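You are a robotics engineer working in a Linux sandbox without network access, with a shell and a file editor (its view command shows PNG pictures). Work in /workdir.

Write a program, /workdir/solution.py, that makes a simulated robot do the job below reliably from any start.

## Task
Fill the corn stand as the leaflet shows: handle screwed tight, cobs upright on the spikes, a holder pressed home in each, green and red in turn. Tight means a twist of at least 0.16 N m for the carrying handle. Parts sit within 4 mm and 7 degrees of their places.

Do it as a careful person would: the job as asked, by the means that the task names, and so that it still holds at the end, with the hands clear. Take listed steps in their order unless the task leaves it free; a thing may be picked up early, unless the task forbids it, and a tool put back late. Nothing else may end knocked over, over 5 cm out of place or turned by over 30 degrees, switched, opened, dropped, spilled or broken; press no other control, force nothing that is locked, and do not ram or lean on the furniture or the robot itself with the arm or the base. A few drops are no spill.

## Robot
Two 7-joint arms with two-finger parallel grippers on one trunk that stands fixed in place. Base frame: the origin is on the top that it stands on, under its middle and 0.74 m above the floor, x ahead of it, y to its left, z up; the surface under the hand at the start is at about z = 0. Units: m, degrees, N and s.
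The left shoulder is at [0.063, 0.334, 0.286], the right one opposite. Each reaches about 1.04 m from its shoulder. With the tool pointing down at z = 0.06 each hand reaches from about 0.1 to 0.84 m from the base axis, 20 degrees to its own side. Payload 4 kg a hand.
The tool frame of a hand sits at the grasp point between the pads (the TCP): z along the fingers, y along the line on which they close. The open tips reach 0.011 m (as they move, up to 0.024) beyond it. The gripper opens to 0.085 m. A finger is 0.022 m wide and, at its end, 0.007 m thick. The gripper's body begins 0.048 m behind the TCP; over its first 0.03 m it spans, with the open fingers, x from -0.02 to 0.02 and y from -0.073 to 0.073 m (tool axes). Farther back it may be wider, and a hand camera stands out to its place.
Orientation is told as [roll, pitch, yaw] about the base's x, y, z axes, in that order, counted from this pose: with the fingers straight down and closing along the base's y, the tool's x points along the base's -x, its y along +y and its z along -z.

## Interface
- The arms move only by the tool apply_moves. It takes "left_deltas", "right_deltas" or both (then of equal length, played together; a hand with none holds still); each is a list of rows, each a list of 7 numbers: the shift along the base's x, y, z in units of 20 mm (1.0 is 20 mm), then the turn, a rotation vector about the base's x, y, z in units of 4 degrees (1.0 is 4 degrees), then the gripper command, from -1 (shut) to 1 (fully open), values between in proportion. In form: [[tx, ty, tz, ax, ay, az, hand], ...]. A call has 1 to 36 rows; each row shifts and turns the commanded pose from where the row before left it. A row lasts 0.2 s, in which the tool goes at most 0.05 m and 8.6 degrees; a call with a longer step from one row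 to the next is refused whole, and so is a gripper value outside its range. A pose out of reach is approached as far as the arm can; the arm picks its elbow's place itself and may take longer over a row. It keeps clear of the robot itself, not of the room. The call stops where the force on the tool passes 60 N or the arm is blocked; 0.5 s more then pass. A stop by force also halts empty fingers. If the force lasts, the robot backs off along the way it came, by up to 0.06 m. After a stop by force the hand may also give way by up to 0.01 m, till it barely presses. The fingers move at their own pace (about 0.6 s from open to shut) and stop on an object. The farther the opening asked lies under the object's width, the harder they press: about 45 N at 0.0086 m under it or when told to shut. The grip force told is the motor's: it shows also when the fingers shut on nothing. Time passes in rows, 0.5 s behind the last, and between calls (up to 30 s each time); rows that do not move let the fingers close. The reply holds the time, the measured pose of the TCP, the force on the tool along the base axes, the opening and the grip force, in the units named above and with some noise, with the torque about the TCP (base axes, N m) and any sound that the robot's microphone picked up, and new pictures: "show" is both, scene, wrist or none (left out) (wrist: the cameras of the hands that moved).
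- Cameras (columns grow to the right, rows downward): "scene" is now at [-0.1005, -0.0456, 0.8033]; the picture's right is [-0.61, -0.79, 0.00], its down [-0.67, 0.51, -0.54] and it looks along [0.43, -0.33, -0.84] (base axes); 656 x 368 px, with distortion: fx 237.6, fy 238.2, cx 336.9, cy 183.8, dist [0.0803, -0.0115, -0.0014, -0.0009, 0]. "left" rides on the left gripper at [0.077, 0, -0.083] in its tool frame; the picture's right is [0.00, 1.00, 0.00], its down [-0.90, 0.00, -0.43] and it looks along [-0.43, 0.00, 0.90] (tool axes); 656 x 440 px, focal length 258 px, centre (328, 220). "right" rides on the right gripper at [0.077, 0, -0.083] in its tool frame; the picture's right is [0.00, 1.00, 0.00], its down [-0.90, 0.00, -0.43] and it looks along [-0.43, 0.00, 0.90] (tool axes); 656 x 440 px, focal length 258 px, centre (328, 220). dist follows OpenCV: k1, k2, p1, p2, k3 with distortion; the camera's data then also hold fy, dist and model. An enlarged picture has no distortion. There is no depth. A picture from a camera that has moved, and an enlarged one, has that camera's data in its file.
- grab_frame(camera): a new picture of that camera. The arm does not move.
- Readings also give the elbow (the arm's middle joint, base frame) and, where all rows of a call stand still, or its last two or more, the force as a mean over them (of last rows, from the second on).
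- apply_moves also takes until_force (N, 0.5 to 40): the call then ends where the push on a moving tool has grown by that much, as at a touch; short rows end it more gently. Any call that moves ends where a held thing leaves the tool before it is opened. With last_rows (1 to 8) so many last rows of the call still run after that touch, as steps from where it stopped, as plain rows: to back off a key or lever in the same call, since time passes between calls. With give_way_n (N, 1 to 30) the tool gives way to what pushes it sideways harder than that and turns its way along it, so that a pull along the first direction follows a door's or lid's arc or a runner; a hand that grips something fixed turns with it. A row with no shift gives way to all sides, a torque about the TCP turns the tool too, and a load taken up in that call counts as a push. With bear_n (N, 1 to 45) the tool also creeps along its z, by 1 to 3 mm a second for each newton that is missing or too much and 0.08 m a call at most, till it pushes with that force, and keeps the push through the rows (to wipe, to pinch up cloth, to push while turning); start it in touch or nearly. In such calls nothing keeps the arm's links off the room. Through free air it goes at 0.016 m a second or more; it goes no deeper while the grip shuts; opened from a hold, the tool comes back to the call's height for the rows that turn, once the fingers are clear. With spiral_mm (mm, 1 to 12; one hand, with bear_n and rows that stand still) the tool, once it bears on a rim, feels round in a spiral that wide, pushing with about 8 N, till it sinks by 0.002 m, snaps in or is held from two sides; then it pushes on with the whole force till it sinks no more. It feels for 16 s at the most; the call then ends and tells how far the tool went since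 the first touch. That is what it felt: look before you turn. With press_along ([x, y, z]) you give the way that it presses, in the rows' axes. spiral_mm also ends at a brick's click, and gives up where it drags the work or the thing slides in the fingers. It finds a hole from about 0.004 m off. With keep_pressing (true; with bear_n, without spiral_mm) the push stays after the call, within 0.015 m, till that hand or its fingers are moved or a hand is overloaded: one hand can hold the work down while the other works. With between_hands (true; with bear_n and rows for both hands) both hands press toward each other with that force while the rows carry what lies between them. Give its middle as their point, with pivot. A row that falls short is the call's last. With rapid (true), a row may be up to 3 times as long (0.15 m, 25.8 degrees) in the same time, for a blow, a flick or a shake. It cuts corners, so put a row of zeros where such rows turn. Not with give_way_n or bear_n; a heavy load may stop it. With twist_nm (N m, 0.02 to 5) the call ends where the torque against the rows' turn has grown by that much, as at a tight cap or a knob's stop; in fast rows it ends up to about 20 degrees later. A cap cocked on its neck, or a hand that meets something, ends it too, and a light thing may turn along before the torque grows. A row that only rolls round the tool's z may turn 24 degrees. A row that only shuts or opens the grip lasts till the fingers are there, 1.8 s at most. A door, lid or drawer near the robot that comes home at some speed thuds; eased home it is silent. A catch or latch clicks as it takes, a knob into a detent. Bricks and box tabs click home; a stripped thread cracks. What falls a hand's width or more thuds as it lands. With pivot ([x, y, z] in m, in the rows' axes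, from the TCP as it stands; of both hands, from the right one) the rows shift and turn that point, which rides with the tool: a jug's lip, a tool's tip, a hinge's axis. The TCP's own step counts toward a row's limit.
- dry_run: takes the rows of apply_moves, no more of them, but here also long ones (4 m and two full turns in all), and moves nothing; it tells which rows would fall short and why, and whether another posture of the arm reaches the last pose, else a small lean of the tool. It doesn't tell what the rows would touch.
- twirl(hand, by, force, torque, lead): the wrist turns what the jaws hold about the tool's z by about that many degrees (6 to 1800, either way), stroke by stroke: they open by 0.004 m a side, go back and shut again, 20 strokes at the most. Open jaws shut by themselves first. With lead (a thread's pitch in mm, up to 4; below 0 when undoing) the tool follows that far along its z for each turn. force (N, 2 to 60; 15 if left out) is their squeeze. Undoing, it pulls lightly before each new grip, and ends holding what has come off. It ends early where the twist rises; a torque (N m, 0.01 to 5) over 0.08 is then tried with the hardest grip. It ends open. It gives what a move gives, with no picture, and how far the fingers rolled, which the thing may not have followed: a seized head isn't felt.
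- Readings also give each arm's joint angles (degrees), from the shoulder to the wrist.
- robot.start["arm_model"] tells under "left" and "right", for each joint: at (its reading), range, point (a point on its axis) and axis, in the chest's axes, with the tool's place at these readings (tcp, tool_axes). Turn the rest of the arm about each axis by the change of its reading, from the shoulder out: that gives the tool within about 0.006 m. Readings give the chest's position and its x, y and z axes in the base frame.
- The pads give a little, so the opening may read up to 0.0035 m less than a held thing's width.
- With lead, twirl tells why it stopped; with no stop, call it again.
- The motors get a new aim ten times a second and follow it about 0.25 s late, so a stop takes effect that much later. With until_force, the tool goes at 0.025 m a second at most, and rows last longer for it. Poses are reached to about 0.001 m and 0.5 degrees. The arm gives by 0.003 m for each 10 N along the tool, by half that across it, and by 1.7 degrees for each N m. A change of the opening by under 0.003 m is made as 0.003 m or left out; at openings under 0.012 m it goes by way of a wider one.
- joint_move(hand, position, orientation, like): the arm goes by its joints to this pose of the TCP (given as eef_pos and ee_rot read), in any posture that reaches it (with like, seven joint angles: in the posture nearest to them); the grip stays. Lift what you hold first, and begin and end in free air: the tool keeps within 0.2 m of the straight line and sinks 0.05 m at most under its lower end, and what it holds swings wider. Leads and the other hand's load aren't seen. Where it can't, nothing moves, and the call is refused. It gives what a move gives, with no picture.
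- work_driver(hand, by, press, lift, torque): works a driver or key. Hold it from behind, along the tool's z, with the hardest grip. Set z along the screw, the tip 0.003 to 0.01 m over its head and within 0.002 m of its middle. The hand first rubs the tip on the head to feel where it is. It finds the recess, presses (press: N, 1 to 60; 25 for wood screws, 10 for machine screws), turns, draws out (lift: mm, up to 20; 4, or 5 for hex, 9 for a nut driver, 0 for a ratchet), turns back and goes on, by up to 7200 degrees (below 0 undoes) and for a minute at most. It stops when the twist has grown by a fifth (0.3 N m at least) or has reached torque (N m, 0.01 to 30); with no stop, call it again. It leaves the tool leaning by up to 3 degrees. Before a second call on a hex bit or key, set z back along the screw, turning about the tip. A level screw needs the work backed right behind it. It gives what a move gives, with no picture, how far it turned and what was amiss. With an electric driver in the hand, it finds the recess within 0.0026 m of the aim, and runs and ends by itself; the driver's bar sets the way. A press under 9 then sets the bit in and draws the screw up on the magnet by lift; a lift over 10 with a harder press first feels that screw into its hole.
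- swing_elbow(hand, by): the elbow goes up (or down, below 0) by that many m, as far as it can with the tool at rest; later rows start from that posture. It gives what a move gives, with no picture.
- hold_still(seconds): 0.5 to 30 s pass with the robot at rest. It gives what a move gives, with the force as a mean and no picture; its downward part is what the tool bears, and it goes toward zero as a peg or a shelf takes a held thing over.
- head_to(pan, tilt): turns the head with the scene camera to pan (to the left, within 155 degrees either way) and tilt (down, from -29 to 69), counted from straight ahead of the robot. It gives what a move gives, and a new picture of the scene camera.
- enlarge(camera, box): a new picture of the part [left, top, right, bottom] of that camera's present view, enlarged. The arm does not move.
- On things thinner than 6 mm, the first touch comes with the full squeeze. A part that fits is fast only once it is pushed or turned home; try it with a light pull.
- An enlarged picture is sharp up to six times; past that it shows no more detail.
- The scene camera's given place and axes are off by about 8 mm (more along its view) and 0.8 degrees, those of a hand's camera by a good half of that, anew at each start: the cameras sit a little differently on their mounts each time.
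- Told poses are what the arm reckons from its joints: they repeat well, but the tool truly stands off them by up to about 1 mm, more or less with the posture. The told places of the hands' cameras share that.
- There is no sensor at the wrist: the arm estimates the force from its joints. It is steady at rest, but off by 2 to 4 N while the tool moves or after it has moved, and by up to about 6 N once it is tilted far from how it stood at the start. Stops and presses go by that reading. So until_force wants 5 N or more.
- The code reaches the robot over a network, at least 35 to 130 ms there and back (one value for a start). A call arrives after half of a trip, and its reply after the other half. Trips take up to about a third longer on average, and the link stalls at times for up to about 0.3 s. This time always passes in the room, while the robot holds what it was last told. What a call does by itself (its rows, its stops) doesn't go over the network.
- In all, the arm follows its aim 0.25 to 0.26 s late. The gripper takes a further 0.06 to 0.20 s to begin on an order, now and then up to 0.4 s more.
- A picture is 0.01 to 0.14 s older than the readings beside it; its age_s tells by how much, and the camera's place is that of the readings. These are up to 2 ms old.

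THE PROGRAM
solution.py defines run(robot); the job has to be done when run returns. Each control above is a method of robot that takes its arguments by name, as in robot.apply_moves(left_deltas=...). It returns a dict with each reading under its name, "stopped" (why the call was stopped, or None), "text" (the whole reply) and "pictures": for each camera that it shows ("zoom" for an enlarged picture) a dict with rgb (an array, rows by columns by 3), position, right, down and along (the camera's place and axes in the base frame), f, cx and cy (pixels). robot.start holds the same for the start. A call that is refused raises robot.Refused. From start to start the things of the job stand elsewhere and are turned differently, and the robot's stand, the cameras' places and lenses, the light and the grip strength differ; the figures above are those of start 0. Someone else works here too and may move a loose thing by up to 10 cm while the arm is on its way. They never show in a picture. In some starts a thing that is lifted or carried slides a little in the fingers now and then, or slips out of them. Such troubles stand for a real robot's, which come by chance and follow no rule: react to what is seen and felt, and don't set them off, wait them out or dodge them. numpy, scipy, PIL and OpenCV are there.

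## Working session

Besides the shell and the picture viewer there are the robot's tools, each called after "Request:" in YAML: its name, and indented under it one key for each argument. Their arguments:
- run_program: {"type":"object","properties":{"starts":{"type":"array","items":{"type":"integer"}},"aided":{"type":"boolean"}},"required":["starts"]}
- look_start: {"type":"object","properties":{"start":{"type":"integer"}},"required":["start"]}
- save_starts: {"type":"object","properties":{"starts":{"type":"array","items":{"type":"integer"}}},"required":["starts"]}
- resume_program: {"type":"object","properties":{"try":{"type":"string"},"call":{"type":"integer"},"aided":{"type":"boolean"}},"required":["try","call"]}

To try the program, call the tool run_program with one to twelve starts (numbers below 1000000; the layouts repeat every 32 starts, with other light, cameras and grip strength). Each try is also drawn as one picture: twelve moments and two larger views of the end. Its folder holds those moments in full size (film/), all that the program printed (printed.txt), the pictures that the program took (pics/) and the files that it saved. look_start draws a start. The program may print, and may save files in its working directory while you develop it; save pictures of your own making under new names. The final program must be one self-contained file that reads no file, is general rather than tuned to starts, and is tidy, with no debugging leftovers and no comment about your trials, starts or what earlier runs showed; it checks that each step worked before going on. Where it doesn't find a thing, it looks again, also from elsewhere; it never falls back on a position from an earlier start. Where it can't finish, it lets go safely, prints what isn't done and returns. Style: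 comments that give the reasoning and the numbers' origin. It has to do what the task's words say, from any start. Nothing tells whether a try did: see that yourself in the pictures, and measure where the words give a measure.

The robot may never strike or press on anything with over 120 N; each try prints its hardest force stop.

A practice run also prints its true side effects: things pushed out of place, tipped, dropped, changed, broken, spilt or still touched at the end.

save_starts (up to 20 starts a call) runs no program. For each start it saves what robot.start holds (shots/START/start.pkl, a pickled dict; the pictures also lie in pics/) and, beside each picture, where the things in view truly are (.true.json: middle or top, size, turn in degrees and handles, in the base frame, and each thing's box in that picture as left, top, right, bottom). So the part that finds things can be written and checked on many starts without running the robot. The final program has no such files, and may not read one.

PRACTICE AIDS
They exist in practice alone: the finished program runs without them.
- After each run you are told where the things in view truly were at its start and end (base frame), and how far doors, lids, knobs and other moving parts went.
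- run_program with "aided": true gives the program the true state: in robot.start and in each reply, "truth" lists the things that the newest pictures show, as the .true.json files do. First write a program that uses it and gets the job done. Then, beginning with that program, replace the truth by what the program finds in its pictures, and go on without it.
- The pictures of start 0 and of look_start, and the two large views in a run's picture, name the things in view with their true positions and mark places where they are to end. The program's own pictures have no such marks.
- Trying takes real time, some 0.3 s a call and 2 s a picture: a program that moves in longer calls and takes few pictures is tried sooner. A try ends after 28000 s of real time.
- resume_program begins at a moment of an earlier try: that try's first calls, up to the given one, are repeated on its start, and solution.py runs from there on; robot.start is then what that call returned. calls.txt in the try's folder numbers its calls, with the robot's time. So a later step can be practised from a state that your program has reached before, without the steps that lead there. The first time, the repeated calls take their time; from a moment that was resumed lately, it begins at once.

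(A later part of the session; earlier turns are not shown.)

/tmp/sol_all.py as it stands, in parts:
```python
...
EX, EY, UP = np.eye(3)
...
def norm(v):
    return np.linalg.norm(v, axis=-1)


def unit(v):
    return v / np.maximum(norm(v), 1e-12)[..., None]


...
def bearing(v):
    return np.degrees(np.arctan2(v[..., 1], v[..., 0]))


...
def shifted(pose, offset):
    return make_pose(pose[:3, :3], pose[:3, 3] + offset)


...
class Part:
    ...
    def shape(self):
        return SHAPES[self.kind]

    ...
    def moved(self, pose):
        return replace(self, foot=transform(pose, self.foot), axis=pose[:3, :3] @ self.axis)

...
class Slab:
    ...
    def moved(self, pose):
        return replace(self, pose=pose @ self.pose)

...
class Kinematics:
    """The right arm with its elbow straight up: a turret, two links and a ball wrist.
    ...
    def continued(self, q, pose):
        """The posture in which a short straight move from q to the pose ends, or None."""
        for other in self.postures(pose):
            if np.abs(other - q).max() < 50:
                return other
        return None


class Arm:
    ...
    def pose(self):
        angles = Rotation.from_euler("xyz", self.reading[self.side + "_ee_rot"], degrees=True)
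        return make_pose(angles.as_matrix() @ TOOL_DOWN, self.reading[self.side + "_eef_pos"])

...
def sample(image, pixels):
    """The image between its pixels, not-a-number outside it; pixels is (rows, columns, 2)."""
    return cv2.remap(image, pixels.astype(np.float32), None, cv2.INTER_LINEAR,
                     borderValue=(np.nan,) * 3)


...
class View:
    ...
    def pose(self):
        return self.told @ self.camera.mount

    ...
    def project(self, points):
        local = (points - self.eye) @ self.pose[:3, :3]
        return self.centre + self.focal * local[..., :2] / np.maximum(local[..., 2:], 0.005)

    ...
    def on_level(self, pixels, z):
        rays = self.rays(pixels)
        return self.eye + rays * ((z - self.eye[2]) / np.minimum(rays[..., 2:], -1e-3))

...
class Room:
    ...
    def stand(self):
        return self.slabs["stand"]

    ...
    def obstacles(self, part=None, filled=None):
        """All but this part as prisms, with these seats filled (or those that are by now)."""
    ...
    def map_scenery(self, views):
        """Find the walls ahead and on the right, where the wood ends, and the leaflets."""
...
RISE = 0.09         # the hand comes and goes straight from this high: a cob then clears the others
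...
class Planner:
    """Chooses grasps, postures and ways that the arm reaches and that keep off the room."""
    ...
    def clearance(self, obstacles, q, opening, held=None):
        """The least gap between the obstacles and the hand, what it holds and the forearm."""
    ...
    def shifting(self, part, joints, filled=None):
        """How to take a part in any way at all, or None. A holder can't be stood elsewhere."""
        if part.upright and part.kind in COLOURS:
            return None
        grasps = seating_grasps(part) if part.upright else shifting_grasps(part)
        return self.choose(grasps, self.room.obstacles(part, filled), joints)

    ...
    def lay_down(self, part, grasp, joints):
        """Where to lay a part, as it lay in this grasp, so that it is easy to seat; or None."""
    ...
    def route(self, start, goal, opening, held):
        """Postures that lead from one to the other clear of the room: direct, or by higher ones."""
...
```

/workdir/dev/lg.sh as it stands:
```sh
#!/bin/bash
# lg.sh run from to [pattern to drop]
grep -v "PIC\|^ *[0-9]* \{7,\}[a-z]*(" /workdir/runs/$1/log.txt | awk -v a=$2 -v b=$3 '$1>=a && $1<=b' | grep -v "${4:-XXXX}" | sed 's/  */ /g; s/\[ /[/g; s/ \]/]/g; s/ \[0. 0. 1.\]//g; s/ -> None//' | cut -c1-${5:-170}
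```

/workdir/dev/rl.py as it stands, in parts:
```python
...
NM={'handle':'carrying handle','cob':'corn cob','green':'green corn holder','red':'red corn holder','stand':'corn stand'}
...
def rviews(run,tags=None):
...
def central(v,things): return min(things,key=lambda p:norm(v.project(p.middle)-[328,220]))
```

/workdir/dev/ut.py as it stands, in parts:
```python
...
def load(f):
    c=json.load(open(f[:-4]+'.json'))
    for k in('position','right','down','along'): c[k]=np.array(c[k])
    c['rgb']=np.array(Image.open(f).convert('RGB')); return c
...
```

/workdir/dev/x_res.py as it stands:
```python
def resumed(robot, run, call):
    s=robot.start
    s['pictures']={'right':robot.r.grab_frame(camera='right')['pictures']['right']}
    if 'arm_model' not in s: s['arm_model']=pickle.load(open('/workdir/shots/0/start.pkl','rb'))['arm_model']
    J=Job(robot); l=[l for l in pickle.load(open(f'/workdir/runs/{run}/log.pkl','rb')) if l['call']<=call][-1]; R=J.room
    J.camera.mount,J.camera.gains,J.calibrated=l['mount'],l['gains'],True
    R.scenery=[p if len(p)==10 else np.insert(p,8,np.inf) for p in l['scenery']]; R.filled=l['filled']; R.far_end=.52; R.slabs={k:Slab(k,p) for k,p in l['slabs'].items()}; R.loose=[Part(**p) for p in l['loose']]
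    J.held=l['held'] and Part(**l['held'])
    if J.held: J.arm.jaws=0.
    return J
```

View /workdir/runs/033_start87/film.png

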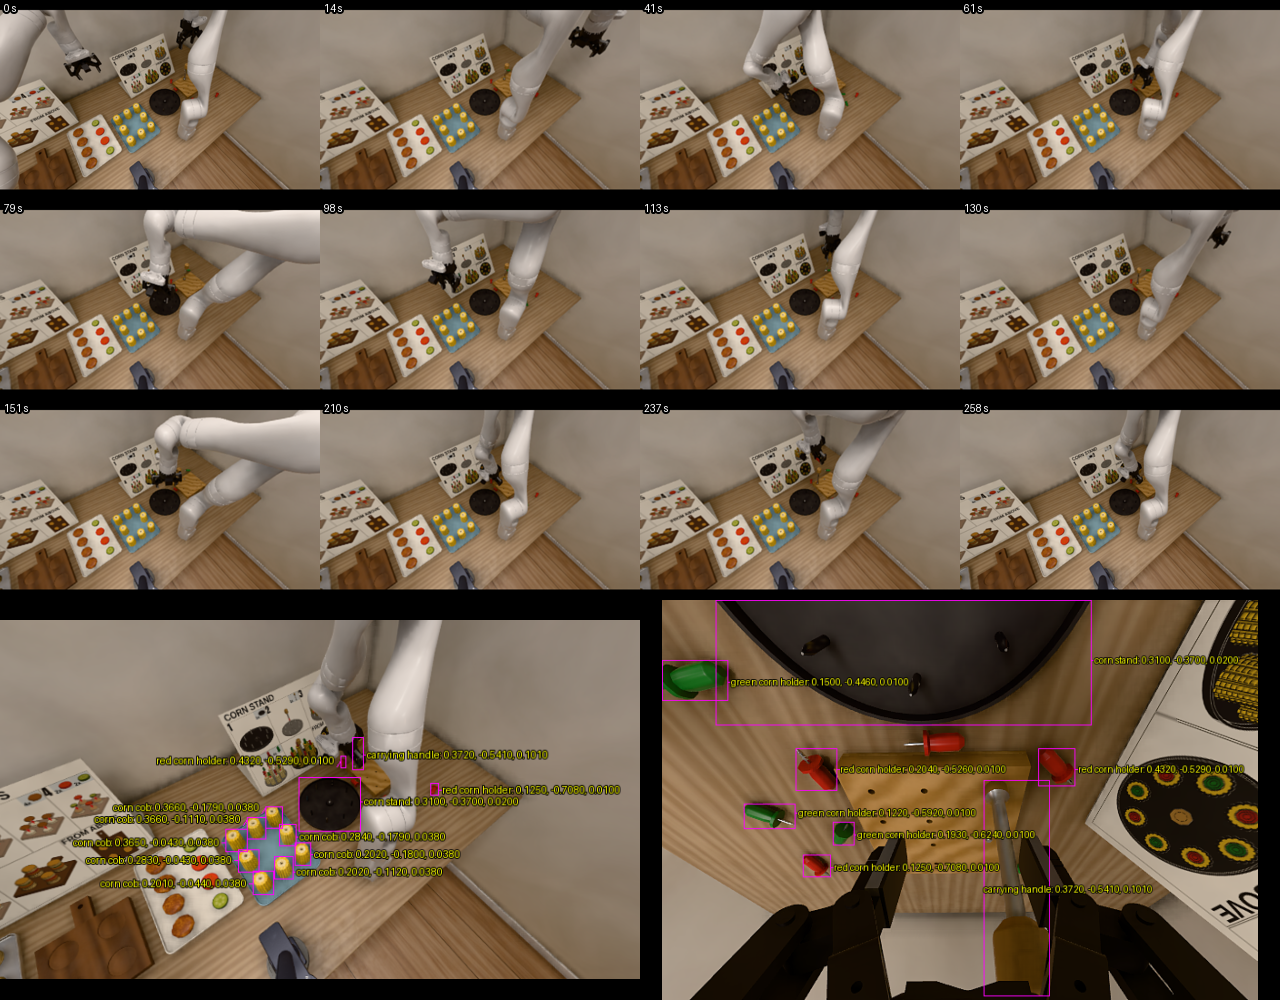

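```bash
cd /workdir/dev && cat > t_r87.py <<'E'
from rl import *
v=list(rviews('033_start87'))[-1]; R=v.room
st=pickle.load(open('/workdir/shots/0/start.pkl','rb')); K=Kinematics(st); P=Planner(K,R)
V=list(rviews('033_start87',['survey']))[-6:]; R.map_scenery(V)
part=[p for p in R.loose if p.kind=='red' and abs(p.foot[0]-.331)<.01][0]
part.foot=np.array([.3321,-.5,.0108]); part.axis=unit(np.array([.992,-.012,-.122]))
g=P.shifting(part,v.log['joints']); print(g.pose[:3,3],g.posture,g.cost)
held=part.moved(np.linalg.inv(g.pose)); flat=np.array([1,0,1]); held=replace(held,foot=held.foot*flat,axis=unit(held.axis*flat)); print(held)
R.loose.remove(part); O=R.obstacles()
for h in (0,.02,.04,.07,.1,.15):
    q=K.continued(g.posture,shifted(g.pose,(RISE+h)*UP)); print(h,q,None if q is None else (P.clearance(O,q,.051,held),P.clearance(O,q,.051)))
s=P.lay_down(part,g,g.posture); print(s.pose[:3,3],s.posture)
print(P.route(g.posture,s.posture,.051,held))
E
python t_r87.py
```

```text
[ 0.3415 -0.4922  0.0247] [-11.2501  19.3956   0.     132.4283  40.877   30.9153  64.6218] 8.30845442695623
Part(kind='red', foot=array([-0.0027, -0.    ,  0.0158]), axis=array([0.342 , 0.    , 0.9397]), match=np.float64(0.8031737913780503), examined=False)
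0 [-11.2501  19.3956   0.     132.4283  40.877   30.9153  64.6218] (np.float64(0.01406409595540798), np.float64(0.01406409595540798))
0.02 [-11.2501  16.2542   0.     130.9228  36.3613  34.5496  69.9861] (np.float64(0.014064095955408178), np.float64(0.014064095955408178))
0.04 [-11.2501  13.3435   0.     129.2269  32.8179  38.3443  74.388 ] (np.float64(0.014064095955408064), np.float64(0.014064095955408064))
0.07 [-11.2501   9.4317   0.     126.3526  28.8478  44.1766  79.6608] (np.float64(0.014064095955408078), np.float64(0.014064095955408078))
0.1 [-11.2501   6.0745   0.     123.1142  26.0211  50.0336  83.8074] (np.float64(0.025871335483417773), np.float64(0.025871335483417773))
0.15 [-11.2501   1.6838   0.     116.987   22.9402  59.6141  89.134 ] (np.float64(0.030881395443181282), np.float64(0.030881395443181282))
[ 0.3244 -0.812   0.0252] [-54.7698  34.8818   0.     100.7969  23.6416  30.0258 124.9957]Traceback (most recent call last):
  File "/workdir/dev/t_r87.py", line 13, in <module>
    print(P.route(g.posture,s.posture,.051,held))
          ~~~~~~~^^^^^^^^^^^^^^^^^^^^^^^^^^^^^^^
  File "/tmp/sol_all.py", line 1403, in route
    raise Trouble("no clear way for the arm")
sol_all.Trouble: no clear way for the arm
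```

```bash
cd /workdir/dev && cat > t_f.py <<'E'
from rl import *
ims=[]
for r in ('83','84','90','92'):
    V=list(rviews('033_start'+r,['inspect_stand','survey']))
    v=[v for v in V if v.tag=='inspect_stand'][-1]
    print(r,v.room.filled,[(p.kind,p.foot,p.axis,round(p.match,2)) for p in V[-1].room.loose if norm((p.middle-v.room.stand.middle)[:2])<.16], v.room.stand.middle)
    ims.append(cv2.resize(v.rgb,(600,int(600*v.rgb.shape[0]/v.rgb.shape[1]))))
H=max(i.shape[0] for i in ims); ims=[np.pad(i,((0,H-i.shape[0]),(0,0),(0,0))) for i in ims]
cv2.imwrite('/tmp/a.png',np.vstack([np.hstack(ims[:2]),np.hstack(ims[2:])])[...,::-1])
E
python t_f.py
```

```text
83 [('handle', 0), ('cob', 4), ('cob', 3), ('cob', 5), ('cob', 2), ('cob', 6), ('cob', 1), ('cob', 0)] [] [ 0.3097 -0.369   0.    ]
84 [('handle', 0), ('cob', 4), ('cob', 3), ('cob', 5), ('cob', 2), ('cob', 6), ('cob', 1), ('cob', 0), ('cob', 7), ('red', 1), ('green', 0), ('green', 6), ('green', 2), ('red', 7), ('red', 3), ('green', 4)] [] [ 0.3109 -0.3681  0.    ]
90 [] [('handle', array([ 0.3373, -0.4656,  0.0198]), array([-0.6098,  0.7915,  0.0404]), np.float64(0.67))] [ 0.3088 -0.3685  0.    ]
92 [('handle', 0), ('cob', 3), ('cob', 4), ('cob', 2), ('cob', 5), ('cob', 6), ('cob', 1), ('cob', 0)] [('cob', array([ 0.2699, -0.4501,  0.0225]), array([-0.996 ,  0.082 , -0.0349]), np.float64(0.8))] [ 0.3141 -0.5822  0.    ]
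```

View /tmp/a.png

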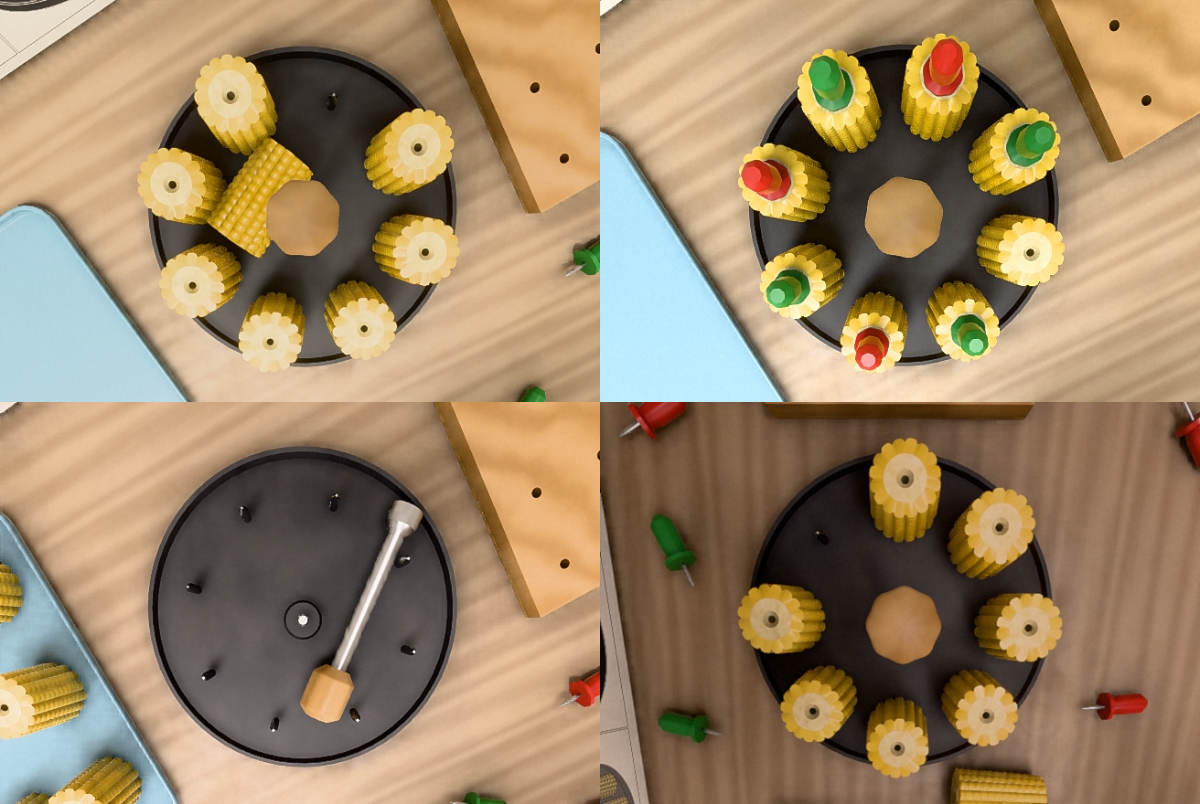

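```bash
cd /workdir && grep -n "INJECT\|!fill" runs/033_start84/log.txt | cut -c1-130 | head -14; grep " red(" runs/033_start84/log.txt | tail -4 | cut -c1-200; echo; grep -n "INJECT\|!fill" runs/033_start92/log.txt | cut -c1-130 | head -24
```

```text
185:   416    INJECT travel cob([ 461.3 -282.8  201.3] [-0.117  0.161  0.98 ] m0.89)
189:   419 !fill Trouble('the cob part slipped out of the fingers')
337:   622    INJECT travel cob([ 326.7 -189.1   95.3] [-0.005  0.002  1.   ] m0.86)
340:   625 !fill Trouble('the cob part slipped out of the fingers')
458:   795 !fill Trouble('the fingers shut on nothing')
556:   947    INJECT travel red([ 431.5 -547.2  128.1] [ 0.53  -0.747  0.402] m0.82)
560:   950 !fill Trouble('the red part slipped out of the fingers')
752:  1264 !fill Trouble('the red part slipped out of the fingers')
798:  1322      INJECT travel red([ 134.1 -711.4  101. ] [ 0.558  0.82  -0.124] m0.83)
803:  1325 !fill Trouble('the red part slipped out of the fingers')
868:  1420   INJECT seat red([ 365.9 -427.2  135.5] [-0.     0.005  1.   ] m0.83)
870:  1423 !fill Trouble('the red part slipped out of the fingers')
1014:  1704 !fill Trouble("the red part doesn't go into its seat")
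1167:  1965 !fill Trouble('the red part slipped out of the fingers')
  2180       red([  70.4 -913.9   10.8] [-0.576 -0.808 -0.122] m0.81)
  2214       red([  70.3 -913.8   10.8] [-0.565 -0.816 -0.122] m0.81)
  2257       red([  70.3 -913.7   10.8] [-0.554 -0.824 -0.122] m0.81)
  2293       red([  70.3 -913.6   10.8] [-0.565 -0.816 -0.122] m0.81)

111:   281    INJECT travel cob([ 353.8 -411.9   95.6] [ 0.001 -0.003  1.   ] m0.81)
114:   284 !fill Trouble('the cob part slipped out of the fingers')
188:   376    INJECT travel cob([ 389.  -278.2  110.4] [-0.04  -0.014  0.999] m0.86)
192:   380 !fill Trouble('the cob part slipped out of the fingers')
283:   515    INJECT travel cob([ 377.7 -404.9  106.5] [-0.038  0.007  0.999] m0.84)
287:   518 !fill Trouble('the cob part slipped out of the fingers')
360:   623    INJECT lift cob([ 388.5 -280.6   54.4] [0.    0.002 1.   ] m0.86)
363:   627 !fill Trouble('the cob part slipped out of the fingers')
523:   871    INJECT travel cob([ 290.6 -473.6  111.7] [-0.022  0.015  1.   ] m0.84)
526:   874 !fill Trouble('the cob part slipped out of the fingers')
668:  1088 !fill Trouble('found no grasp')
748:  1219 !fill Rethink("the cob part can't be taken as planned")
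764:  1246     INJECT travel cob([ 489.7 -555.   210.9] [ 0.478 -0.623  0.619] m0.73)
769:  1249 !fill Trouble('the cob part slipped out of the fingers')
848:  1362 !fill Trouble('found no grasp')
888:  1396 !fill Trouble('found no grasp')
927:  1443 !fill Trouble('found no grasp')
967:  1489 !fill Trouble('found no grasp')
1006:  1532 !fill Trouble('found no grasp')
1045:  1584 !fill Trouble('found no grasp')
1084:  1634 !fill Trouble('found no grasp')
1123:  1688 !fill Trouble('found no grasp')
1162:  1742 !fill Trouble('found no grasp')
1202:  1795 !fill Trouble('found no grasp')
```

```bash
cd /workdir/dev && cat > t_f.py <<'E'
from rl import *
ims=[]
for r,k in (('84','red'),('92','cob')):
    V=list(rviews('033_start'+r,['inspect_stand','survey']))
    p=[p for v in V for p in v.room.loose if p.kind==k][-1]; print(p,[t['centre'] for v in V[-7:] for t in v.truth if t['name']==NM[k] and norm(t['centre']-p.middle)<.03][:1])
    print({k:(s.middle,bearing(s.pose[:3,0])) for k,s in V[-1].room.slabs.items()})
    v=central(V[-1],[p]); S=[v for v in V if v.tag=='survey'][-6:]
    v=min(S,key=lambda v:norm(v.project(p.middle)-[328,180])); c=v.project(p.middle).astype(int)
    im=cv2.getRectSubPix(v.rgb,(200,160),tuple(map(float,c))); ims.append(cv2.resize(im,None,fx=3,fy=3,interpolation=cv2.INTER_CUBIC))
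cv2.imwrite('/tmp/a.png',np.hstack(ims)[...,::-1])
E
python t_f.py
```

```text
Part(kind='red', foot=array([ 0.0703, -0.9137,  0.0108]), axis=array([-0.5539, -0.8236, -0.1219]), match=np.float64(0.8104754382703747), examined=False) []
{'stand': (array([ 0.3109, -0.3681,  0.    ]), np.float64(-0.15316686109283806)), 'tray': (array([ 0.3416, -0.1133,  0.    ]), np.float64(-2.3462412695343886)), 'block': (array([ 0.356, -0.611,  0.   ]), np.float64(1.0))}
Part(kind='cob', foot=array([ 0.2699, -0.4501,  0.0225]), axis=array([-0.996 ,  0.082 , -0.0349]), match=np.float64(0.8025202494007119), examined=False) [[0.237, -0.447, 0.021]]
{'stand': (array([ 0.3141, -0.5822,  0.    ]), np.float64(-1.6207469441792914)), 'tray': (array([ 0.3039, -0.319 ,  0.    ]), np.float64(-3.128321692712518)), 'block': (array([ 0.3145, -0.8115,  0.    ]), np.float64(-0.5))}
```

View /tmp/a.png

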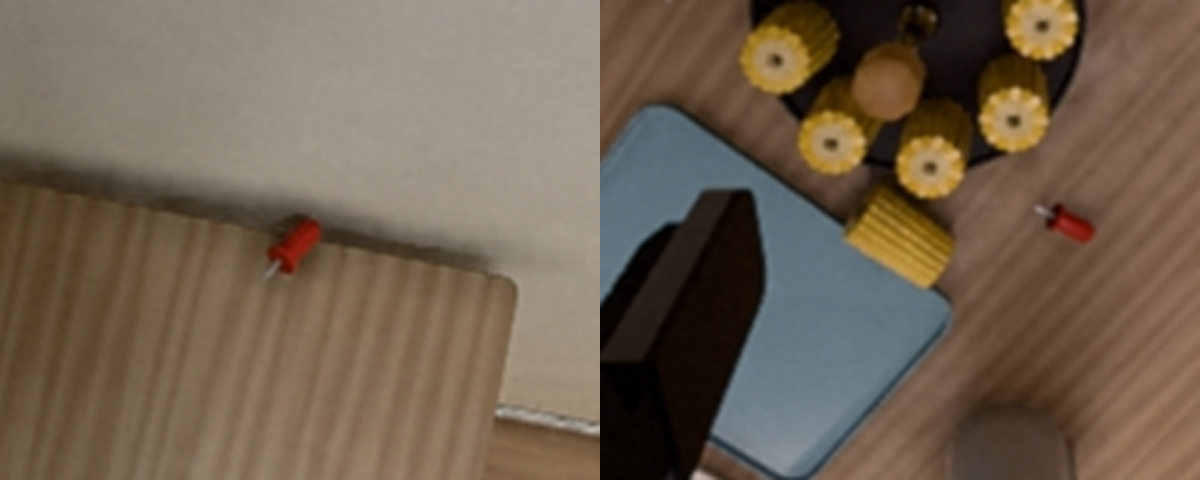

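```bash
cd /workdir && dev/lg.sh 033_start84 1600 1970 "fit \|JM\|travel\|seize" 200 | head -90
```

```text
 1615 examine red([99.2 -745.5 10.8] [0.982 -0.143 -0.122] m0.00) -> red([101.6 -745.8 10.8] [0.982 -0.144 -0.122] m0.64)
 1615 look_again red([99.2 -745.5 10.8] [0.982 -0.143 -0.122] m0.00) -> red([101.6 -745.8 10.8] [0.982 -0.144 -0.122] m0.64)
 1629 look_again red([101.6 -745.8 10.8] [0.982 -0.144 -0.122] m0.64) -> red([101.7 -746.3 10.8] [0.981 -0.15 -0.122] m0.82)
 1637 lower [131.8 -750.9 27.] -> -0.0005 at [131.7 -750.9 26.5] F [-1. 1. 1.] op 31.3
 1640 rise 0.0900 at [132.5 -750.4 116.7] F [-0. 2. 1.] op 15.3
 1640 pick held red([-15.9 -0. 30.3] [0.885 0. -0.466] m0.82)
 1640 fetch
 1640 >insert ('red', 7)
 1649 stand_in_place -> True
 1649 measure_held False held red([-15.9 -0. 30.3] [0.885 0. -0.466] m0.82)
 1654 lower [372.3 -445.8 104.2] -> 0.0551 at [372.3 -445.6 159.3] F [1. 1. 0.] op 15.3
 1655 rise 0.0349 at [372.4 -445.5 194.6] F [-0. 0. -0.] op 15.3
 1665 inspect_stand -> view stand([310.4 -372.1] -0.1 m0.50)
 1674 measure_held False held red([-15.9 -0. 30.3] [0.885 0. -0.466] m0.82)
 1678 lower [372.1 -445.5 104.2] -> 0.0547 at [372.3 -444.4 158.9] F [1. 1. 1.] op 15.3
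 1679 rise 0.0353 at [371.8 -445.2 194.3] F [-0. 2. -2.] op 15.3
 1689 inspect_stand -> view stand([310.6 -372.] -0.1 m0.51)
 1698 measure_held False held red([-15.9 -0. 30.3] [0.885 0. -0.466] m0.82)
 1703 lower [372.3 -445.5 104.2] -> 0.0543 at [373. -444.6 158.5] F [1. 2. -1.] op 15.3
 1704 rise 0.0357 at [372.5 -445.3 194.4] F [3. 1. -1.] op 15.3
 1704 !insert Trouble("the red part doesn't go into its seat")
 1704 !fill Trouble("the red part doesn't go into its seat")
 1704 >back_off
 1721 lower [131.8 -750.9 27.] -> -0.0004 at [132. -750.7 26.6] F [-1. 4. 4.] op 15.3
 1724 rise 0.0900 at [131.7 -750.7 116.6] F [-0. 3. 0.] op 32.0
 1724 put_down Stop([131.8 -750.9 27.] z[-0.57 0.09 -0.82] cam-9 op32 c1.5)
 1724 back_off
 1728 inspect_stand -> view stand([310.5 -372.2] -0.1 m0.49)
 1728 review ('red', 7) -> [0]
 1728 >map_room
 1755 inspect_stand -> view stand([310.3 -372.2] -0.1 m0.49)
 1755 map_room
 1755 >fill ('red', 7)
 1770 lower [365.4 -427.5 112.5] -> -0.0007 at [364.5 -427.6 111.8] F [-2. 0. 1.] op 31.6
 1773 SOUND heard: snap 21
 1778 press range(15, 46, 6) at [365.2 -427.9 108.8] F [-1. 1. 4.] op 15.3
 1781 rise 0.0900 at [364.7 -427.2 197.] F [-2. 1. 0.] op 31.6
 1784 inspect_stand -> view stand([310.4 -372.6] -0.1 m0.51)
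 1784 review ('red', 7) -> [0]
 1784 fill
 1784 >fill ('red', 3)
 1784 >fetch ('red', 3)
 1784 >pick red([102.7 -745.7 10.8] [0.98 -0.16 -0.122] m0.81) plan
 1790 look_again red([102.7 -745.7 10.8] [0.98 -0.16 -0.122] m0.81) -> red([103.2 -746.3 10.8] [0.98 -0.16 -0.122] m0.82)
 1798 lower [133.2 -751.2 27.] -> -0.0005 at [133.7 -750.8 26.5] F [-1. 3. 2.] op 31.6
 1801 rise 0.0900 at [133.5 -750.7 116.5] F [-0. 2. 0.] op 15.3
 1801 pick held red([-16.2 0. 30.6] [0.882 0. -0.471] m0.82)
 1801 fetch
 1801 >insert ('red', 3)
 1815 stand_in_place -> True
 1815 measure_held False held red([-16.2 0. 30.6] [0.882 0. -0.471] m0.82)
 1825 lower [252. -298.2 104.7] -> 0.0055 at [251.9 -297.4 110.2] F [-4. -0. 1.] op 15.3
 1825 insert -> Stop([252. -298.2 104.7] z[0.15 -0.87 -0.47] cam-80 op26 c0.3)
 1828 SOUND heard: snap 27
 1833 press range(15, 46, 6) at [252.2 -299.5 104.5] F [-4. -1. 7.] op 15.3
 1837 rise 0.0900 at [251.3 -297.9 192.8] F [-3. -1. 2.] op 25.8
 1846 inspect_stand -> view stand([310.2 -372.4] -0.1 m0.51)
 1846 review ('red', 3) -> [0]
 1846 fill
 1846 >fill ('green', 4)
 1846 >fetch ('green', 4)
 1846 >pick green([418.5 -822.4 10.8] [0.979 -0.163 -0.122] m0.79) plan
 1854 look_again green([418.5 -822.4 10.8] [0.979 -0.163 -0.122] m0.79) -> green([419. -822.5 10.8] [0.983 -0.138 -0.122] m0.80)
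 1861 lower [444.1 -826.1 27.3] -> -0.0007 at [444.3 -826.4 26.6] F [-0. 2. 4.] op 32.0
 1864 rise 0.0900 at [443.2 -826.1 116.8] F [-1. 4. -0.] op 15.3
 1864 pick held green([-18.6 -0. 24.1] [0.974 -0. -0.225] m0.80)
 1864 fetch
 1864 >insert ('green', 4)
 1883 stand_in_place -> True
 1883 measure_held False held green([-18.6 -0. 24.1] [0.974 -0. -0.225] m0.80)
 1891 lower [222.6 -389. 99.6] -> 0.0044 at [222.5 -388. 104.] F [-1. -1. 8.] op 15.6
 1891 insert -> Stop([222.6 -389. 99.6] z[0.49 0.84 -0.22] cam60 op26 c0.4)
 1893 SOUND heard: snap 21
 1898 press range(15, 46, 6) at [222.5 -387.5 98.8] F [0. -2. 5.] op 15.6
 1902 rise 0.0900 at [222.4 -389.2 186.7] F [1. -3. -2.] op 25.8
 1914 inspect_stand -> view stand([310.5 -371.9] -0.1 m0.53)
 1914 review ('green', 4) -> [0]
 1914 fill
 1914 >fill ('red', 5)
 1914 >fetch ('red', 5)
 1914 >shift red([466.8 -473.5 10.8] [0.933 -0.339 -0.122] m0.80)
 1914 >pick red([466.8 -473.5 10.8] [0.933 -0.339 -0.122] m0.80) <lambda>
 1920 look_again red([466.8 -473.5 10.8] [0.933 -0.339 -0.122] m0.80) -> red([467. -472.9 10.8] [0.937 -0.327 -0.122] m0.83)
 1927 lower [483.1 -475. 29.7] -> -0.0006 at [482.6 -475.1 29.1] F [-2. -0. 2.] op 28.9
 1930 rise 0.0900 at [483.1 -475.4 119.4] F [-4. -0. 2.] op 15.3
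 1930 pick held red([-19.8 -0. 14.] [0.928 -0. 0.372] m0.83)
 1941 lower [191.5 -676. 30.2] -> -0.0007 at [190.7 -676.2 29.5] F [-1. 2. 2.] op 15.3
 1944 rise 0.0900 at [190.6 -676.2 120.1] F [-2. 2. -0.] op 28.9
 1944 put_down Stop([191.5 -676. 30.2] z[-0.24 -0.19 -0.95] cam-107 op29 c0.3)
 1944 shift
```

```bash
cd /workdir && dev/lg.sh 033_start84 1420 1600 "JM\|travel\|seize" 170 | head -40; dev/lg.sh 033_start84 1944 1970 "JM\|seize" 170 | head -20
```

```text
 1420 INJECT seat red([365.9 -427.2 135.5] [-0. 0.005 1.] m0.83)
 1423 !insert Trouble('the red part slipped out of the fingers')
 1423 !fill Trouble('the red part slipped out of the fingers')
 1423 >back_off
 1426 back_off
 1437 inspect_stand -> view stand([310.9 -372.6] -0.2 m0.51)
 1437 review ('red', 7) -> [1]
 1437 >map_room
 1462 inspect_stand -> view stand([310.7 -372.3] -0.2 m0.50)
 1477 examine red([358.6 64.8 10.8] [0.945 -0.303 -0.122] m0.47) -> red([378.1 50.4 10.8] [0.72 0.683 -0.122] m0.18)
 1492 examine red([290.4 62.1 10.8] [0.978 -0.171 -0.122] m0.46) -> red([314. 49.5 10.8] [0.517 0.847 -0.122] m0.19)
 1507 examine red([332.1 79.8 10.8] [-0.576 -0.808 -0.122] m0.46) -> red([335.2 69.8 10.8] [-0.651 0.749 -0.122] m0.19)
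 1522 examine red([364.5 -448.9 86.8] [0.087 0.989 -0.122] m0.41) -> red([356.8 -407. 86.8] [0.409 -0.904 -0.122] m0.19)
 1522 map_room
 1522 >fill ('red', 7)
 1522 >fetch ('red', 7)
 1522 >shift red([43.6 -535. 10.8] [0.607 0.785 -0.122] m0.79)
 1522 >pick red([43.6 -535. 10.8] [0.607 0.785 -0.122] m0.79) <lambda>
 1558 examine red([43.6 -535. 10.8] [0.607 0.785 -0.122] m0.79) -> red([43.9 -536. 13.8] [0.619 0.773 -0.138] m0.72)
 1558 look_again red([43.6 -535. 10.8] [0.607 0.785 -0.122] m0.79) -> red([43.9 -536. 13.8] [0.619 0.773 -0.138] m0.72)
 1569 look_again red([43.9 -536. 13.8] [0.619 0.773 -0.138] m0.72) -> red([41.9 -537.4 13.8] [0.614 0.777 -0.138] m0.78)
 1576 lower [50.5 -526.5 31.1] -> 0.0001 at [50.8 -526.4 31.2] F [1. -1. 0.] op 28.6
 1580 rise 0.0900 at [50.8 -526. 120.9] F [-1. 0. -1.] op 15.0
 1580 pick held red([20.9 0. 8.1] [-0.791 -0. 0.612] m0.78)
 1590 lower [112.9 -747.5 29.] -> 0.0024 at [113.1 -747.5 31.4] F [-4. 0. 7.] op 15.0
 1594 rise 0.0900 at [113.2 -747.2 117.9] F [-2. 0. -1.] op 28.6
 1594 put_down Stop([112.9 -747.5 29.] z[0.49 -0.07 -0.87] cam172 op29 c0.3)
 1594 shift
 1594 >pick red([99.2 -745.5 10.8] [0.982 -0.143 -0.122] m0.00) plan
 1944 rise 0.0900 at [190.6 -676.2 120.1] F [-2. 2. -0.] op 28.9
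 1944 put_down Stop([191.5 -676. 30.2] z[-0.24 -0.19 -0.95] cam-107 op29 c0.3)
 1944 shift
 1944 >pick red([193.6 -659.9 10.8] [-0.327 -0.937 -0.122] m0.00) plan
 1950 travel Stop([183.6 -688.6 27.] z[0.19 0.54 -0.82] cam-109 op32 c0.6)
 1950 look_again red([193.6 -659.9 10.8] [-0.327 -0.937 -0.122] m0.00) -> red([191.5 -661.3 10.8] [-0.35 -0.929 -0.122] m0.83)
 1951 travel Stop([180.8 -689.8 27.] z[0.2 0.54 -0.82] cam-111 op32 c0.6)
 1957 lower [180.8 -689.8 27.] -> -0.0008 at [180.8 -689.7 26.2] F [-0. -1. 1.] op 32.0
 1960 rise 0.0900 at [179.9 -689.9 116.4] F [-1. -0. -2.] op 15.6
 1960 pick held red([-16.1 -0. 29.9] [0.884 0. -0.468] m0.83)
 1960 fetch
 1960 >insert ('red', 5)
 1963 STOP joint_move stopped (right hand): the held thing left the tool; the commanded pose is now the measured one
 1963 SOUND heard: thud 
 1965 !travel Trouble('the red part slipped out of the fingers')
 1965 !insert Trouble('the red part slipped out of the fingers')
 1965 !fill Trouble('the red part slipped out of the fingers')
 1965 >back_off
 1968 back_off
```

```bash
cd /workdir && cat src/c_camera.py
```

```text
# ---------------------------------------------------------------------------------------------
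# Pictures
# ---------------------------------------------------------------------------------------------
CELL = 0.003        # the top within the arm's reach, as a grid of points
GROUND = np.moveaxis(np.mgrid[-0.1:0.9:CELL, -1.3:0.45:CELL, 0:1], 0, -1)[:, :, 0]


def ramp(values, zero_at, one_at):
    return np.clip((values - zero_at) / (one_at - zero_at), 0, 1)


def sample(image, pixels):
    """The image between its pixels, not-a-number outside it; pixels is (rows, columns, 2)."""
    return cv2.remap(image, pixels.astype(np.float32), None, cv2.INTER_LINEAR,
                     borderValue=(np.nan,) * 3)


def paint(canvas, outlines, value=1):
    """Fill the hull of each two outlines in a row: the silhouette of the body they bound."""
    for pair in zip(outlines, outlines[1:]):
        corners = np.clip(np.vstack(pair), -1e4, 1e4).round().astype(np.int32)
        cv2.fillConvexPoly(canvas, cv2.convexHull(corners), value)
    return canvas


class Camera:
    """What is learnt about the hand camera at each start."""

    def __init__(self):
        self.mount = np.eye(4)      # from its told pose to its true one
        self.gains = np.ones(3)     # these undo its colour cast

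    def balance(self, views):
        """Set the gains by the bare top, which fills most of the views round the arm's base."""
        logs = np.log([sample(view.raw, view.project(GROUND[20:230:3, 130:330:3])) for view in views])
        cast = np.nanmedian((logs - logs[..., 1:2]).reshape(-1, 3), axis=0)
        self.gains = np.exp([0.19, 0.0, -0.29] - cast)      # its wood, beside white paper
        for view in views:
            view.forget()


class View:
    """A picture of the hand camera, with the tool's pose and opening at that time."""

    def __init__(self, camera, picture, tool, opening):
        self.camera, self.tool, self.opening = camera, tool, opening
        # The offset keeps the grain of black areas out of the colour ratios.
        self.raw = cv2.GaussianBlur(np.float32(picture["rgb"]), (0, 0), 0.6) + 8
        self.size = self.raw.shape[:2]
        self.focal = picture["f"]
        self.centre = np.array([picture["cx"], picture["cy"]]) - 0.5    # in array indices
        axes = np.transpose([picture["right"], picture["down"], picture["along"]])
        self.told = make_pose(Rotation.from_matrix(axes).as_matrix(), picture["position"])

    @property
    def pose(self):
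        return self.told @ self.camera.mount

    @property
    def eye(self):
        return self.pose[:3, 3]

    def project(self, points):
        local = (points - self.eye) @ self.pose[:3, :3]
        return self.centre + self.focal * local[..., :2] / np.maximum(local[..., 2:], 0.005)

    def rays(self, pixels):
        flat = (np.asarray(pixels) - self.centre) / self.focal
        return unit(flat @ self.pose[:3, :2].T + self.pose[:3, 2])

    def on_level(self, pixels, z):
        rays = self.rays(pixels)
        return self.eye + rays * ((z - self.eye[2]) / np.minimum(rays[..., 2:], -1e-3))

    def scale(self, point):
        """Pixels to the metre at a point."""
        return self.focal / np.maximum((point - self.eye) @ self.pose[:3, 2], 0.02)

    def mask(self, surfaces, grow):
        """The pixels within so many pixels of the silhouettes of these surfaces."""
        canvas = np.ones(self.size, np.uint8)
        for surface in surfaces:
            paint(canvas, self.project(surface), 0)
        return cv2.distanceTransform(canvas, cv2.DIST_L2, 3) <= grow

    @cached_property
    def colour(self):
        """The picture without its colour cast, not-a-number where the hand is in the way."""
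        solids = [transform(self.tool, solid_points(solid, 1.0)).reshape(2, -1, 3)
                  for solid in hand_solids(self.opening)[:13]]
        # Till its mount is known, the camera may see the fingers 5 degrees off.
        slack = 0.09 if np.array_equal(self.camera.mount, np.eye(4)) else 0.004
        colour = self.raw * np.float32(self.camera.gains)
        colour[self.mask(solids, slack * self.focal)] = np.nan
        return colour

    @cached_property
    def looks(self):
        """How much each pixel looks like each thing, 0 to 1.

        Hue and saturation are: table 33 and 0.4, block and knob 36 and 0.65, kernels 45 and
        0.7, core 45 and 0.35, paper and walls under 0.25. Glare changes the hue little.
        """
        red, green, blue = np.moveaxis(self.colour, 2, 0)
        saturation = 1 - blue / red
        hue = 60 * (green - blue) / np.maximum(red - blue, 1)
        hue = np.where(self.raw[..., 0] > 245, np.minimum(hue, 50), hue)    # red burns out first
        timber = ramp(hue, 22, 28) * ramp(hue, 43, 39) * ramp(saturation, 0.22, 0.32)
        light = green / np.median(np.append(green[timber > 0.5], 120))
        chroma = light * (red - blue) / green
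        corn = ramp(hue, 38, 43) * ramp(hue, 62, 54) * ramp(saturation, 0.12, 0.3)
        # Steel is paler than wood and lighter than the plate; from afar, the shaft is 6 pixels wide.
        thin = [cv2.morphologyEx(np.nan_to_num(np.log(image)), cv2.MORPH_TOPHAT, np.ones((11, 11)))
                for image in (blue / red, blue / 255)]
        looks = {
            "shaft": ramp(3 * thin[0] + thin[1], 0.2, 1.0) * ramp(saturation, 0.55, 0.35),
            "knob": timber * ramp(saturation, 0.4, 0.55),
            "red": ramp((red - green - np.abs(green - blue)) / (red + green), 0.05, 0.33),
            "green": ramp((green - np.maximum(red, blue)) / (red + green), -0.03, 0.22),
            "cob": corn * ramp(chroma, 0.15, 0.35),
            "timber": timber,
            "pale": ramp(saturation, 0.75, 0.15),
            "dark": -np.log(light),
            "stand": ramp(np.log(light), 0.2, -1.2) * ramp(saturation, 0.75, 0.35),
            "tray": ramp(saturation, 0.08, -0.1) * ramp(light, 0.4, 0.6),
            "leaflet": ramp(saturation, 0.45, 0.1) * ramp(light, 0.4, 1.4),
        }
        # For edges of whatever colours; where clutter could pass for them, they have to be clean.
        looks["any"] = looks["clean"] = np.log(self.colour) / 0.25
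        return {kind: np.float32(image) for kind, image in looks.items()}

    def forget(self):
        """Drop what was worked out with the camera's earlier data."""
        for name in ("colour", "looks"):
            vars(self).pop(name, None)


def outline(view, surface, count=72):
    """Evenly spaced points on a surface's silhouette, and its outward normals in the picture."""
    pixels = view.project(surface)
    origin, zoom = pixels.min(axis=(0, 1)), 400 / np.ptp(pixels, axis=(0, 1)).max()
    canvas = paint(np.zeros((401, 401), np.uint8), (pixels - origin) * zoom)
    contour = cv2.findContours(canvas, cv2.RETR_EXTERNAL, cv2.CHAIN_APPROX_NONE)[0][0][:, 0]
    picks = np.linspace(0, len(contour), count, endpoint=False).astype(int)
    along = (np.roll(contour, -5, axis=0) - np.roll(contour, 5, axis=0))[picks]
    edge = contour[picks] / zoom + origin
    nearest = norm(edge[:, None] - pixels.reshape(-1, 2)).argmin(axis=1)
    ranges = norm(surface.reshape(-1, 3)[nearest] - view.eye)
    return view.eye + ranges[:, None] * view.rays(edge), unit(along[:, ::-1] * [-1.0, 1.0])


def edges(view, thing):
    """The edges to look for, as (look, surface, the step in that look that is usual there)."""
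    def circle(radius, centre, axis):
        return rings([(radius, 0.0)] * 2, centre, axis, 72)

    if thing.kind == "stand":
        inside = circle(RIM_INSIDE, thing.middle + FORMS["stand"].height * UP, UP)
        return [("dark", thing.surface(), 0.8), ("dark", inside, 0.8)]
    if thing.kind == "cob" and thing.axis @ unit(view.eye - thing.top) > 0.45:
        return [("cob", thing.surface(), 0.8),
                ("pale", circle(CORE_RADIUS, thing.top, thing.axis), 0.25),
                ("dark", circle(0.0022, thing.top - 0.004 * thing.axis, thing.axis), 0.4)]
    if thing.kind == "handle" and norm(view.eye - thing.top) < 0.13:
        # In the fingers, the knob would outweigh the foot, whose side mirrors the plate under it.
        return [("any", thing.surface()[1:3], 0.8), ("any", thing.surface()[4:], 0.8)]
    if thing.kind == "handle" and not thing.upright:
        # Collar, shaft and knob count alike: the long shaft alone tells neither height nor slope.
        return [("clean", piece, 0.8) for piece in np.split(thing.surface(), [2, 4])]
    # Steel mirrors what is round it, the block is wood on wood, and the tray pales in bright light.
    looks = {"handle": ["clean"], "block": ["any"], "tray": ["tray", "any"]}
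    return [(look, thing.surface(), 0.8) for look in looks.get(thing.kind, [thing.kind])]


def contrast(view, thing, motions, reach):
    """How well the edges match after each small motion (shift, spin about the middle).

    The picture is compared at reach inside and outside the edges. Hidden edges do not count,
    as long as a third shows. One strong edge can't make up for a missing one.
    """
    total = np.zeros(len(motions))
    if np.isnan(sample(view.raw, view.project(thing.middle)[None, None])).all():
        return total
    marks = edges(view, thing)
    for look, surface, usual in marks:
        points, normals = outline(view, surface)
        flow = motions[:, None, :3] + np.cross(motions[:, None, 3:], points - thing.middle)
        pixels = view.project(points + flow)
        across = normals * max(reach * view.scale(thing.middle), 1.5)
        image = view.looks[look]
        step = sample(image, pixels - across) - sample(image, pixels + across)
        if step.ndim == 3:
            step = np.tanh(norm(step))
        if look == "clean":
            # Grain and clutter change along an outline as much as across it; a real edge doesn't.
            along = across[:, ::-1] * [-1.0, 1.0]
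            drift = sample(image, pixels + across - along) - sample(image, pixels + across + along)
            step -= np.tanh(norm(drift)) / 2
        shown = np.maximum(np.isfinite(step).sum(axis=1), len(points) / 3)
        total += np.tanh(np.nansum(step, axis=1) / shown / usual) / len(marks)
    return total


def fit(views, thing, span, shifts=(EX, EY), spins=(), finest=0.0001, pivot=None):
    """Slide and turn a thing by up to span till its edges match the views best, coarse to fine."""
    lever = thing.middle - (thing.middle if pivot is None else pivot)
    size = norm(thing.surface() - thing.middle + lever).max()
    basis = [(*shift, 0, 0, 0) for shift in shifts]
    basis += [(*np.cross(spin, lever) / size, *spin / size) for spin in spins]
    steps = 3 if len(basis) < 5 else 2
    grid = np.array(list(itertools.product(range(-steps, steps + 1), repeat=len(basis))))
    step = span / steps
    while True:
        motions = step * grid @ basis
        scores = np.mean([contrast(view, thing, motions, max(step, 0.0005)) for view in views], 0)
        # Of motions that match equally well, take the smallest.
        best = np.argmax(scores - 0.0005 * norm(grid))
        motion = turn_about(thing.middle, cv2.Rodrigues(motions[best, 3:])[0], motions[best, :3])
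        thing = replace(thing.moved(motion), match=scores[best])
        step /= 2
        if step < finest:
            return thing


def best_fit(views, guesses, span, propped=False):
    """Fit all guesses roughly and the best few of them finely.

    They keep their heights and slopes, unless they may be propped up and match clearly better so.
    """
    def refined(thing, span, finest):
        spins = () if getattr(thing, "upright", thing.kind == "stand") else (UP,)
        return fit(views, thing, span, spins=spins, finest=finest)

    rough = ranked(refined(guess, span, span / 7) for guess in guesses)[:3]
    level = ranked(refined(thing, span / 3, 0.0001) for thing in rough)[0]
    if not propped:
        return level
    free = ranked(fit(views, part, 0.8 * span, (EX, EY, UP), square_to(part.axis), 0.0002)
                  for part in (*rough[1:], *level.either_way()))[0]
    return free if free.match > max(level.match, 0.5) + 0.05 else level


def ranked(things):
    return sorted(things, key=lambda thing: -thing.match)


def mosaic(views, look, points):
    """The median of a look over the views that show each point of a grid."""
    layers = np.sort([sample(view.looks[look], view.project(points)) for view in views], axis=0)
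    shown = np.isfinite(layers).sum(axis=0, keepdims=True)
    middle = np.take_along_axis(layers, np.concatenate([(shown - 1) // 2, shown // 2]), axis=0)
    return np.nan_to_num(middle.mean(axis=0))
```

```bash
cd /workdir/dev && cat > t_f.py <<'E'
from rl import *
V=list(rviews('033_start84',['inspect_stand','survey','examine']))
S=[v for v in V if v.tag=='survey'][-6:]
R=S[-1].room; print('wall y',R.scenery[4][1]+1,'x',R.scenery[3][0]-1)
G=np.moveaxis(np.mgrid[-0.1:0.5:.001, -1.05:-.8:.001, 0:1], 0, -1)[:, :, 0]
ims=[]
for v in S:
    im=sample(np.float32(v.rgb),v.project(G))
    if np.isfinite(im).mean()>.5:
        im=np.uint8(np.nan_to_num(im)); im[::4,int((R.scenery[4][1]+1+1.05)*1000)]=(0,255,255); ims.append(im); print(v.eye)
E=[v for v in V if v.tag=='examine' and ('red',7) not in v.room.filled and len(v.room.filled)==13 and norm(v.on_level(np.array(v.size[::-1])/2,.08)[:2]-[.364,-.43])<.04]
a=np.hstack(ims)
b=np.vstack([cv2.resize(v.rgb,(300,300)) for v in E[:2]])
cv2.imwrite('/tmp/a.png',np.hstack([a,b])[...,::-1])
print([ (t['centre'],t.get('turn'),t.get('size')) for t in E[0].truth if 'red' in t['name']])
E
python t_f.py
```

```text
wall y -0.937 x 0.815
[ 0.5223 -0.3261  0.4949]
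[ 0.4629 -0.5584  0.4959]
[ 0.3275 -0.7059  0.4956]
[ 0.1444 -0.7852  0.4953]
[([0.366, -0.427, 0.097], None, [0.022, 0.022, 0.051]), ([0.05, -0.529, 0.01], None, [0.022, 0.022, 0.051])]
```

View /tmp/a.png

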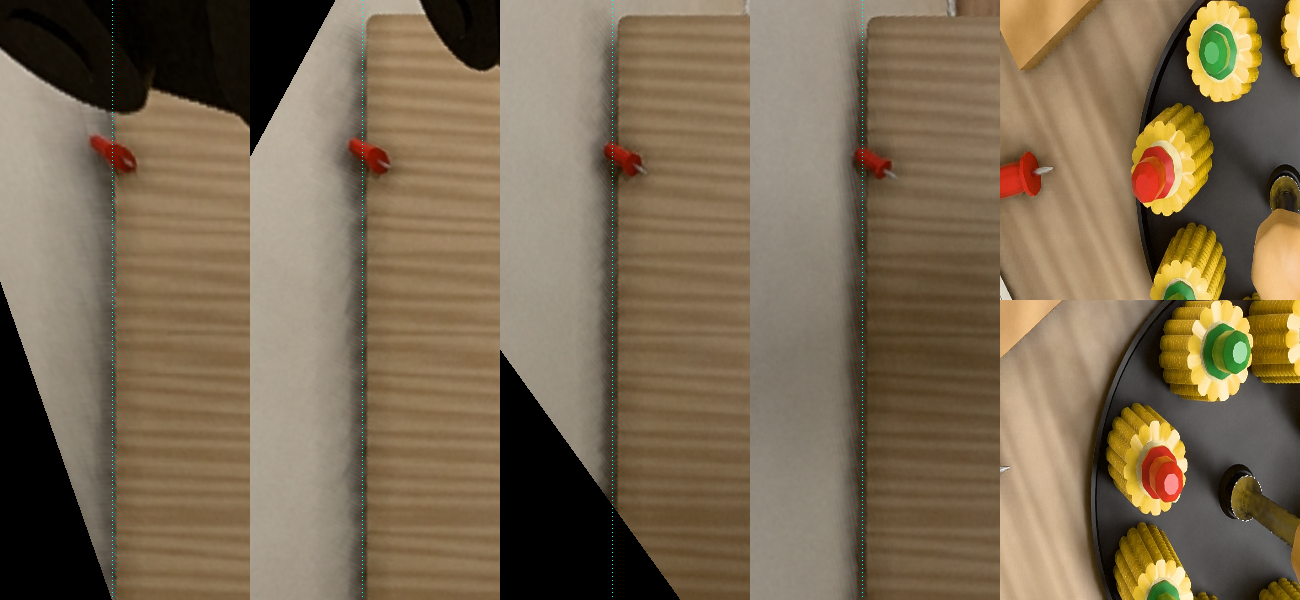

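```bash
cd /workdir && python - <<'E'
import glob,re
n=0
for f in sorted(glob.glob('runs/*/log.txt')):
    L=open(f).read().splitlines(); picks=sum('>pick' in l for l in L); n+=picks
    for i,l in enumerate(L):
        if "slipped out" in l and "slipped out" not in L[i-1] and not any('INJECT' in x for x in L[i-4:i]):
            chain=[re.search(r'!(\w+)',x).group(1) for x in L[i:i+3] if '!' in x]
            t0=[float(x.split()[0]) for x in L[:i] if ' lower ' in x][-1]
            print(f.split('/')[1],re.search(r'the (\w+)',l).group(1),chain[:2],'dt %.0f'%(float(l.split()[0])-t0),end=' | ')
print(n)
E
```

```text
014_start34 cob ['pick', 'fill'] dt 1 | 015_start62 cob ['rise', 'pick'] dt 3 | 019_start38 cob ['rise', 'pick'] dt 3 | 019_start38 cob ['rise', 'pick'] dt 3 | 019_start38 green ['lower', 'put_down'] dt 13 | 019_start39 cob ['pick', 'fetch'] dt 2 | 019_start40 red ['travel', 'insert'] dt 8 | 019_start40 red ['rise', 'pick'] dt 3 | 019_start62 red ['travel', 'put_down'] dt 8 | 019_start62 cob ['rise', 'pick'] dt 4 | 019_start62 green ['rise', 'pick'] dt 3 | 019_start62 green ['rise', 'pick'] dt 3 | 020_start65 cob ['pick', 'fetch'] dt 2 | 020_start67 green ['travel', 'insert'] dt 4 | 020_start67 green ['travel', 'insert'] dt 5 | 020_start70 cob ['travel', 'insert'] dt 5 | 020_start70 cob ['rise', 'pick'] dt 3 | 020_start72 cob ['rise', 'pick'] dt 3 | 020_start72 red ['travel', 'insert'] dt 6 | 031_start1008 cob ['pick', 'fetch'] dt 1 | 031_start1011 cob ['pick', 'fetch'] dt 1 | 032_start68 green ['travel', 'insert'] dt 12 | 032_start73 cob ['pick', 'fetch'] dt 2 | 032_start75 cob ['pick', 'fetch'] dt 1 | 032_start78 cob ['rise', 'pick'] dt 3 | 032_start78 cob ['travel', 'insert'] dt 7 | 032_start81 cob ['pick', 'fetch'] dt 2 | 033_start84 red ['travel', 'put_down']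 dt 10 | 033_start84 red ['travel', 'insert'] dt 8 | 033_start86 cob ['rise', 'pick'] dt 3 | 033_start88 cob ['rise', 'pick'] dt 3 | 033_start91 cob ['rise', 'pick'] dt 4 | 959
```

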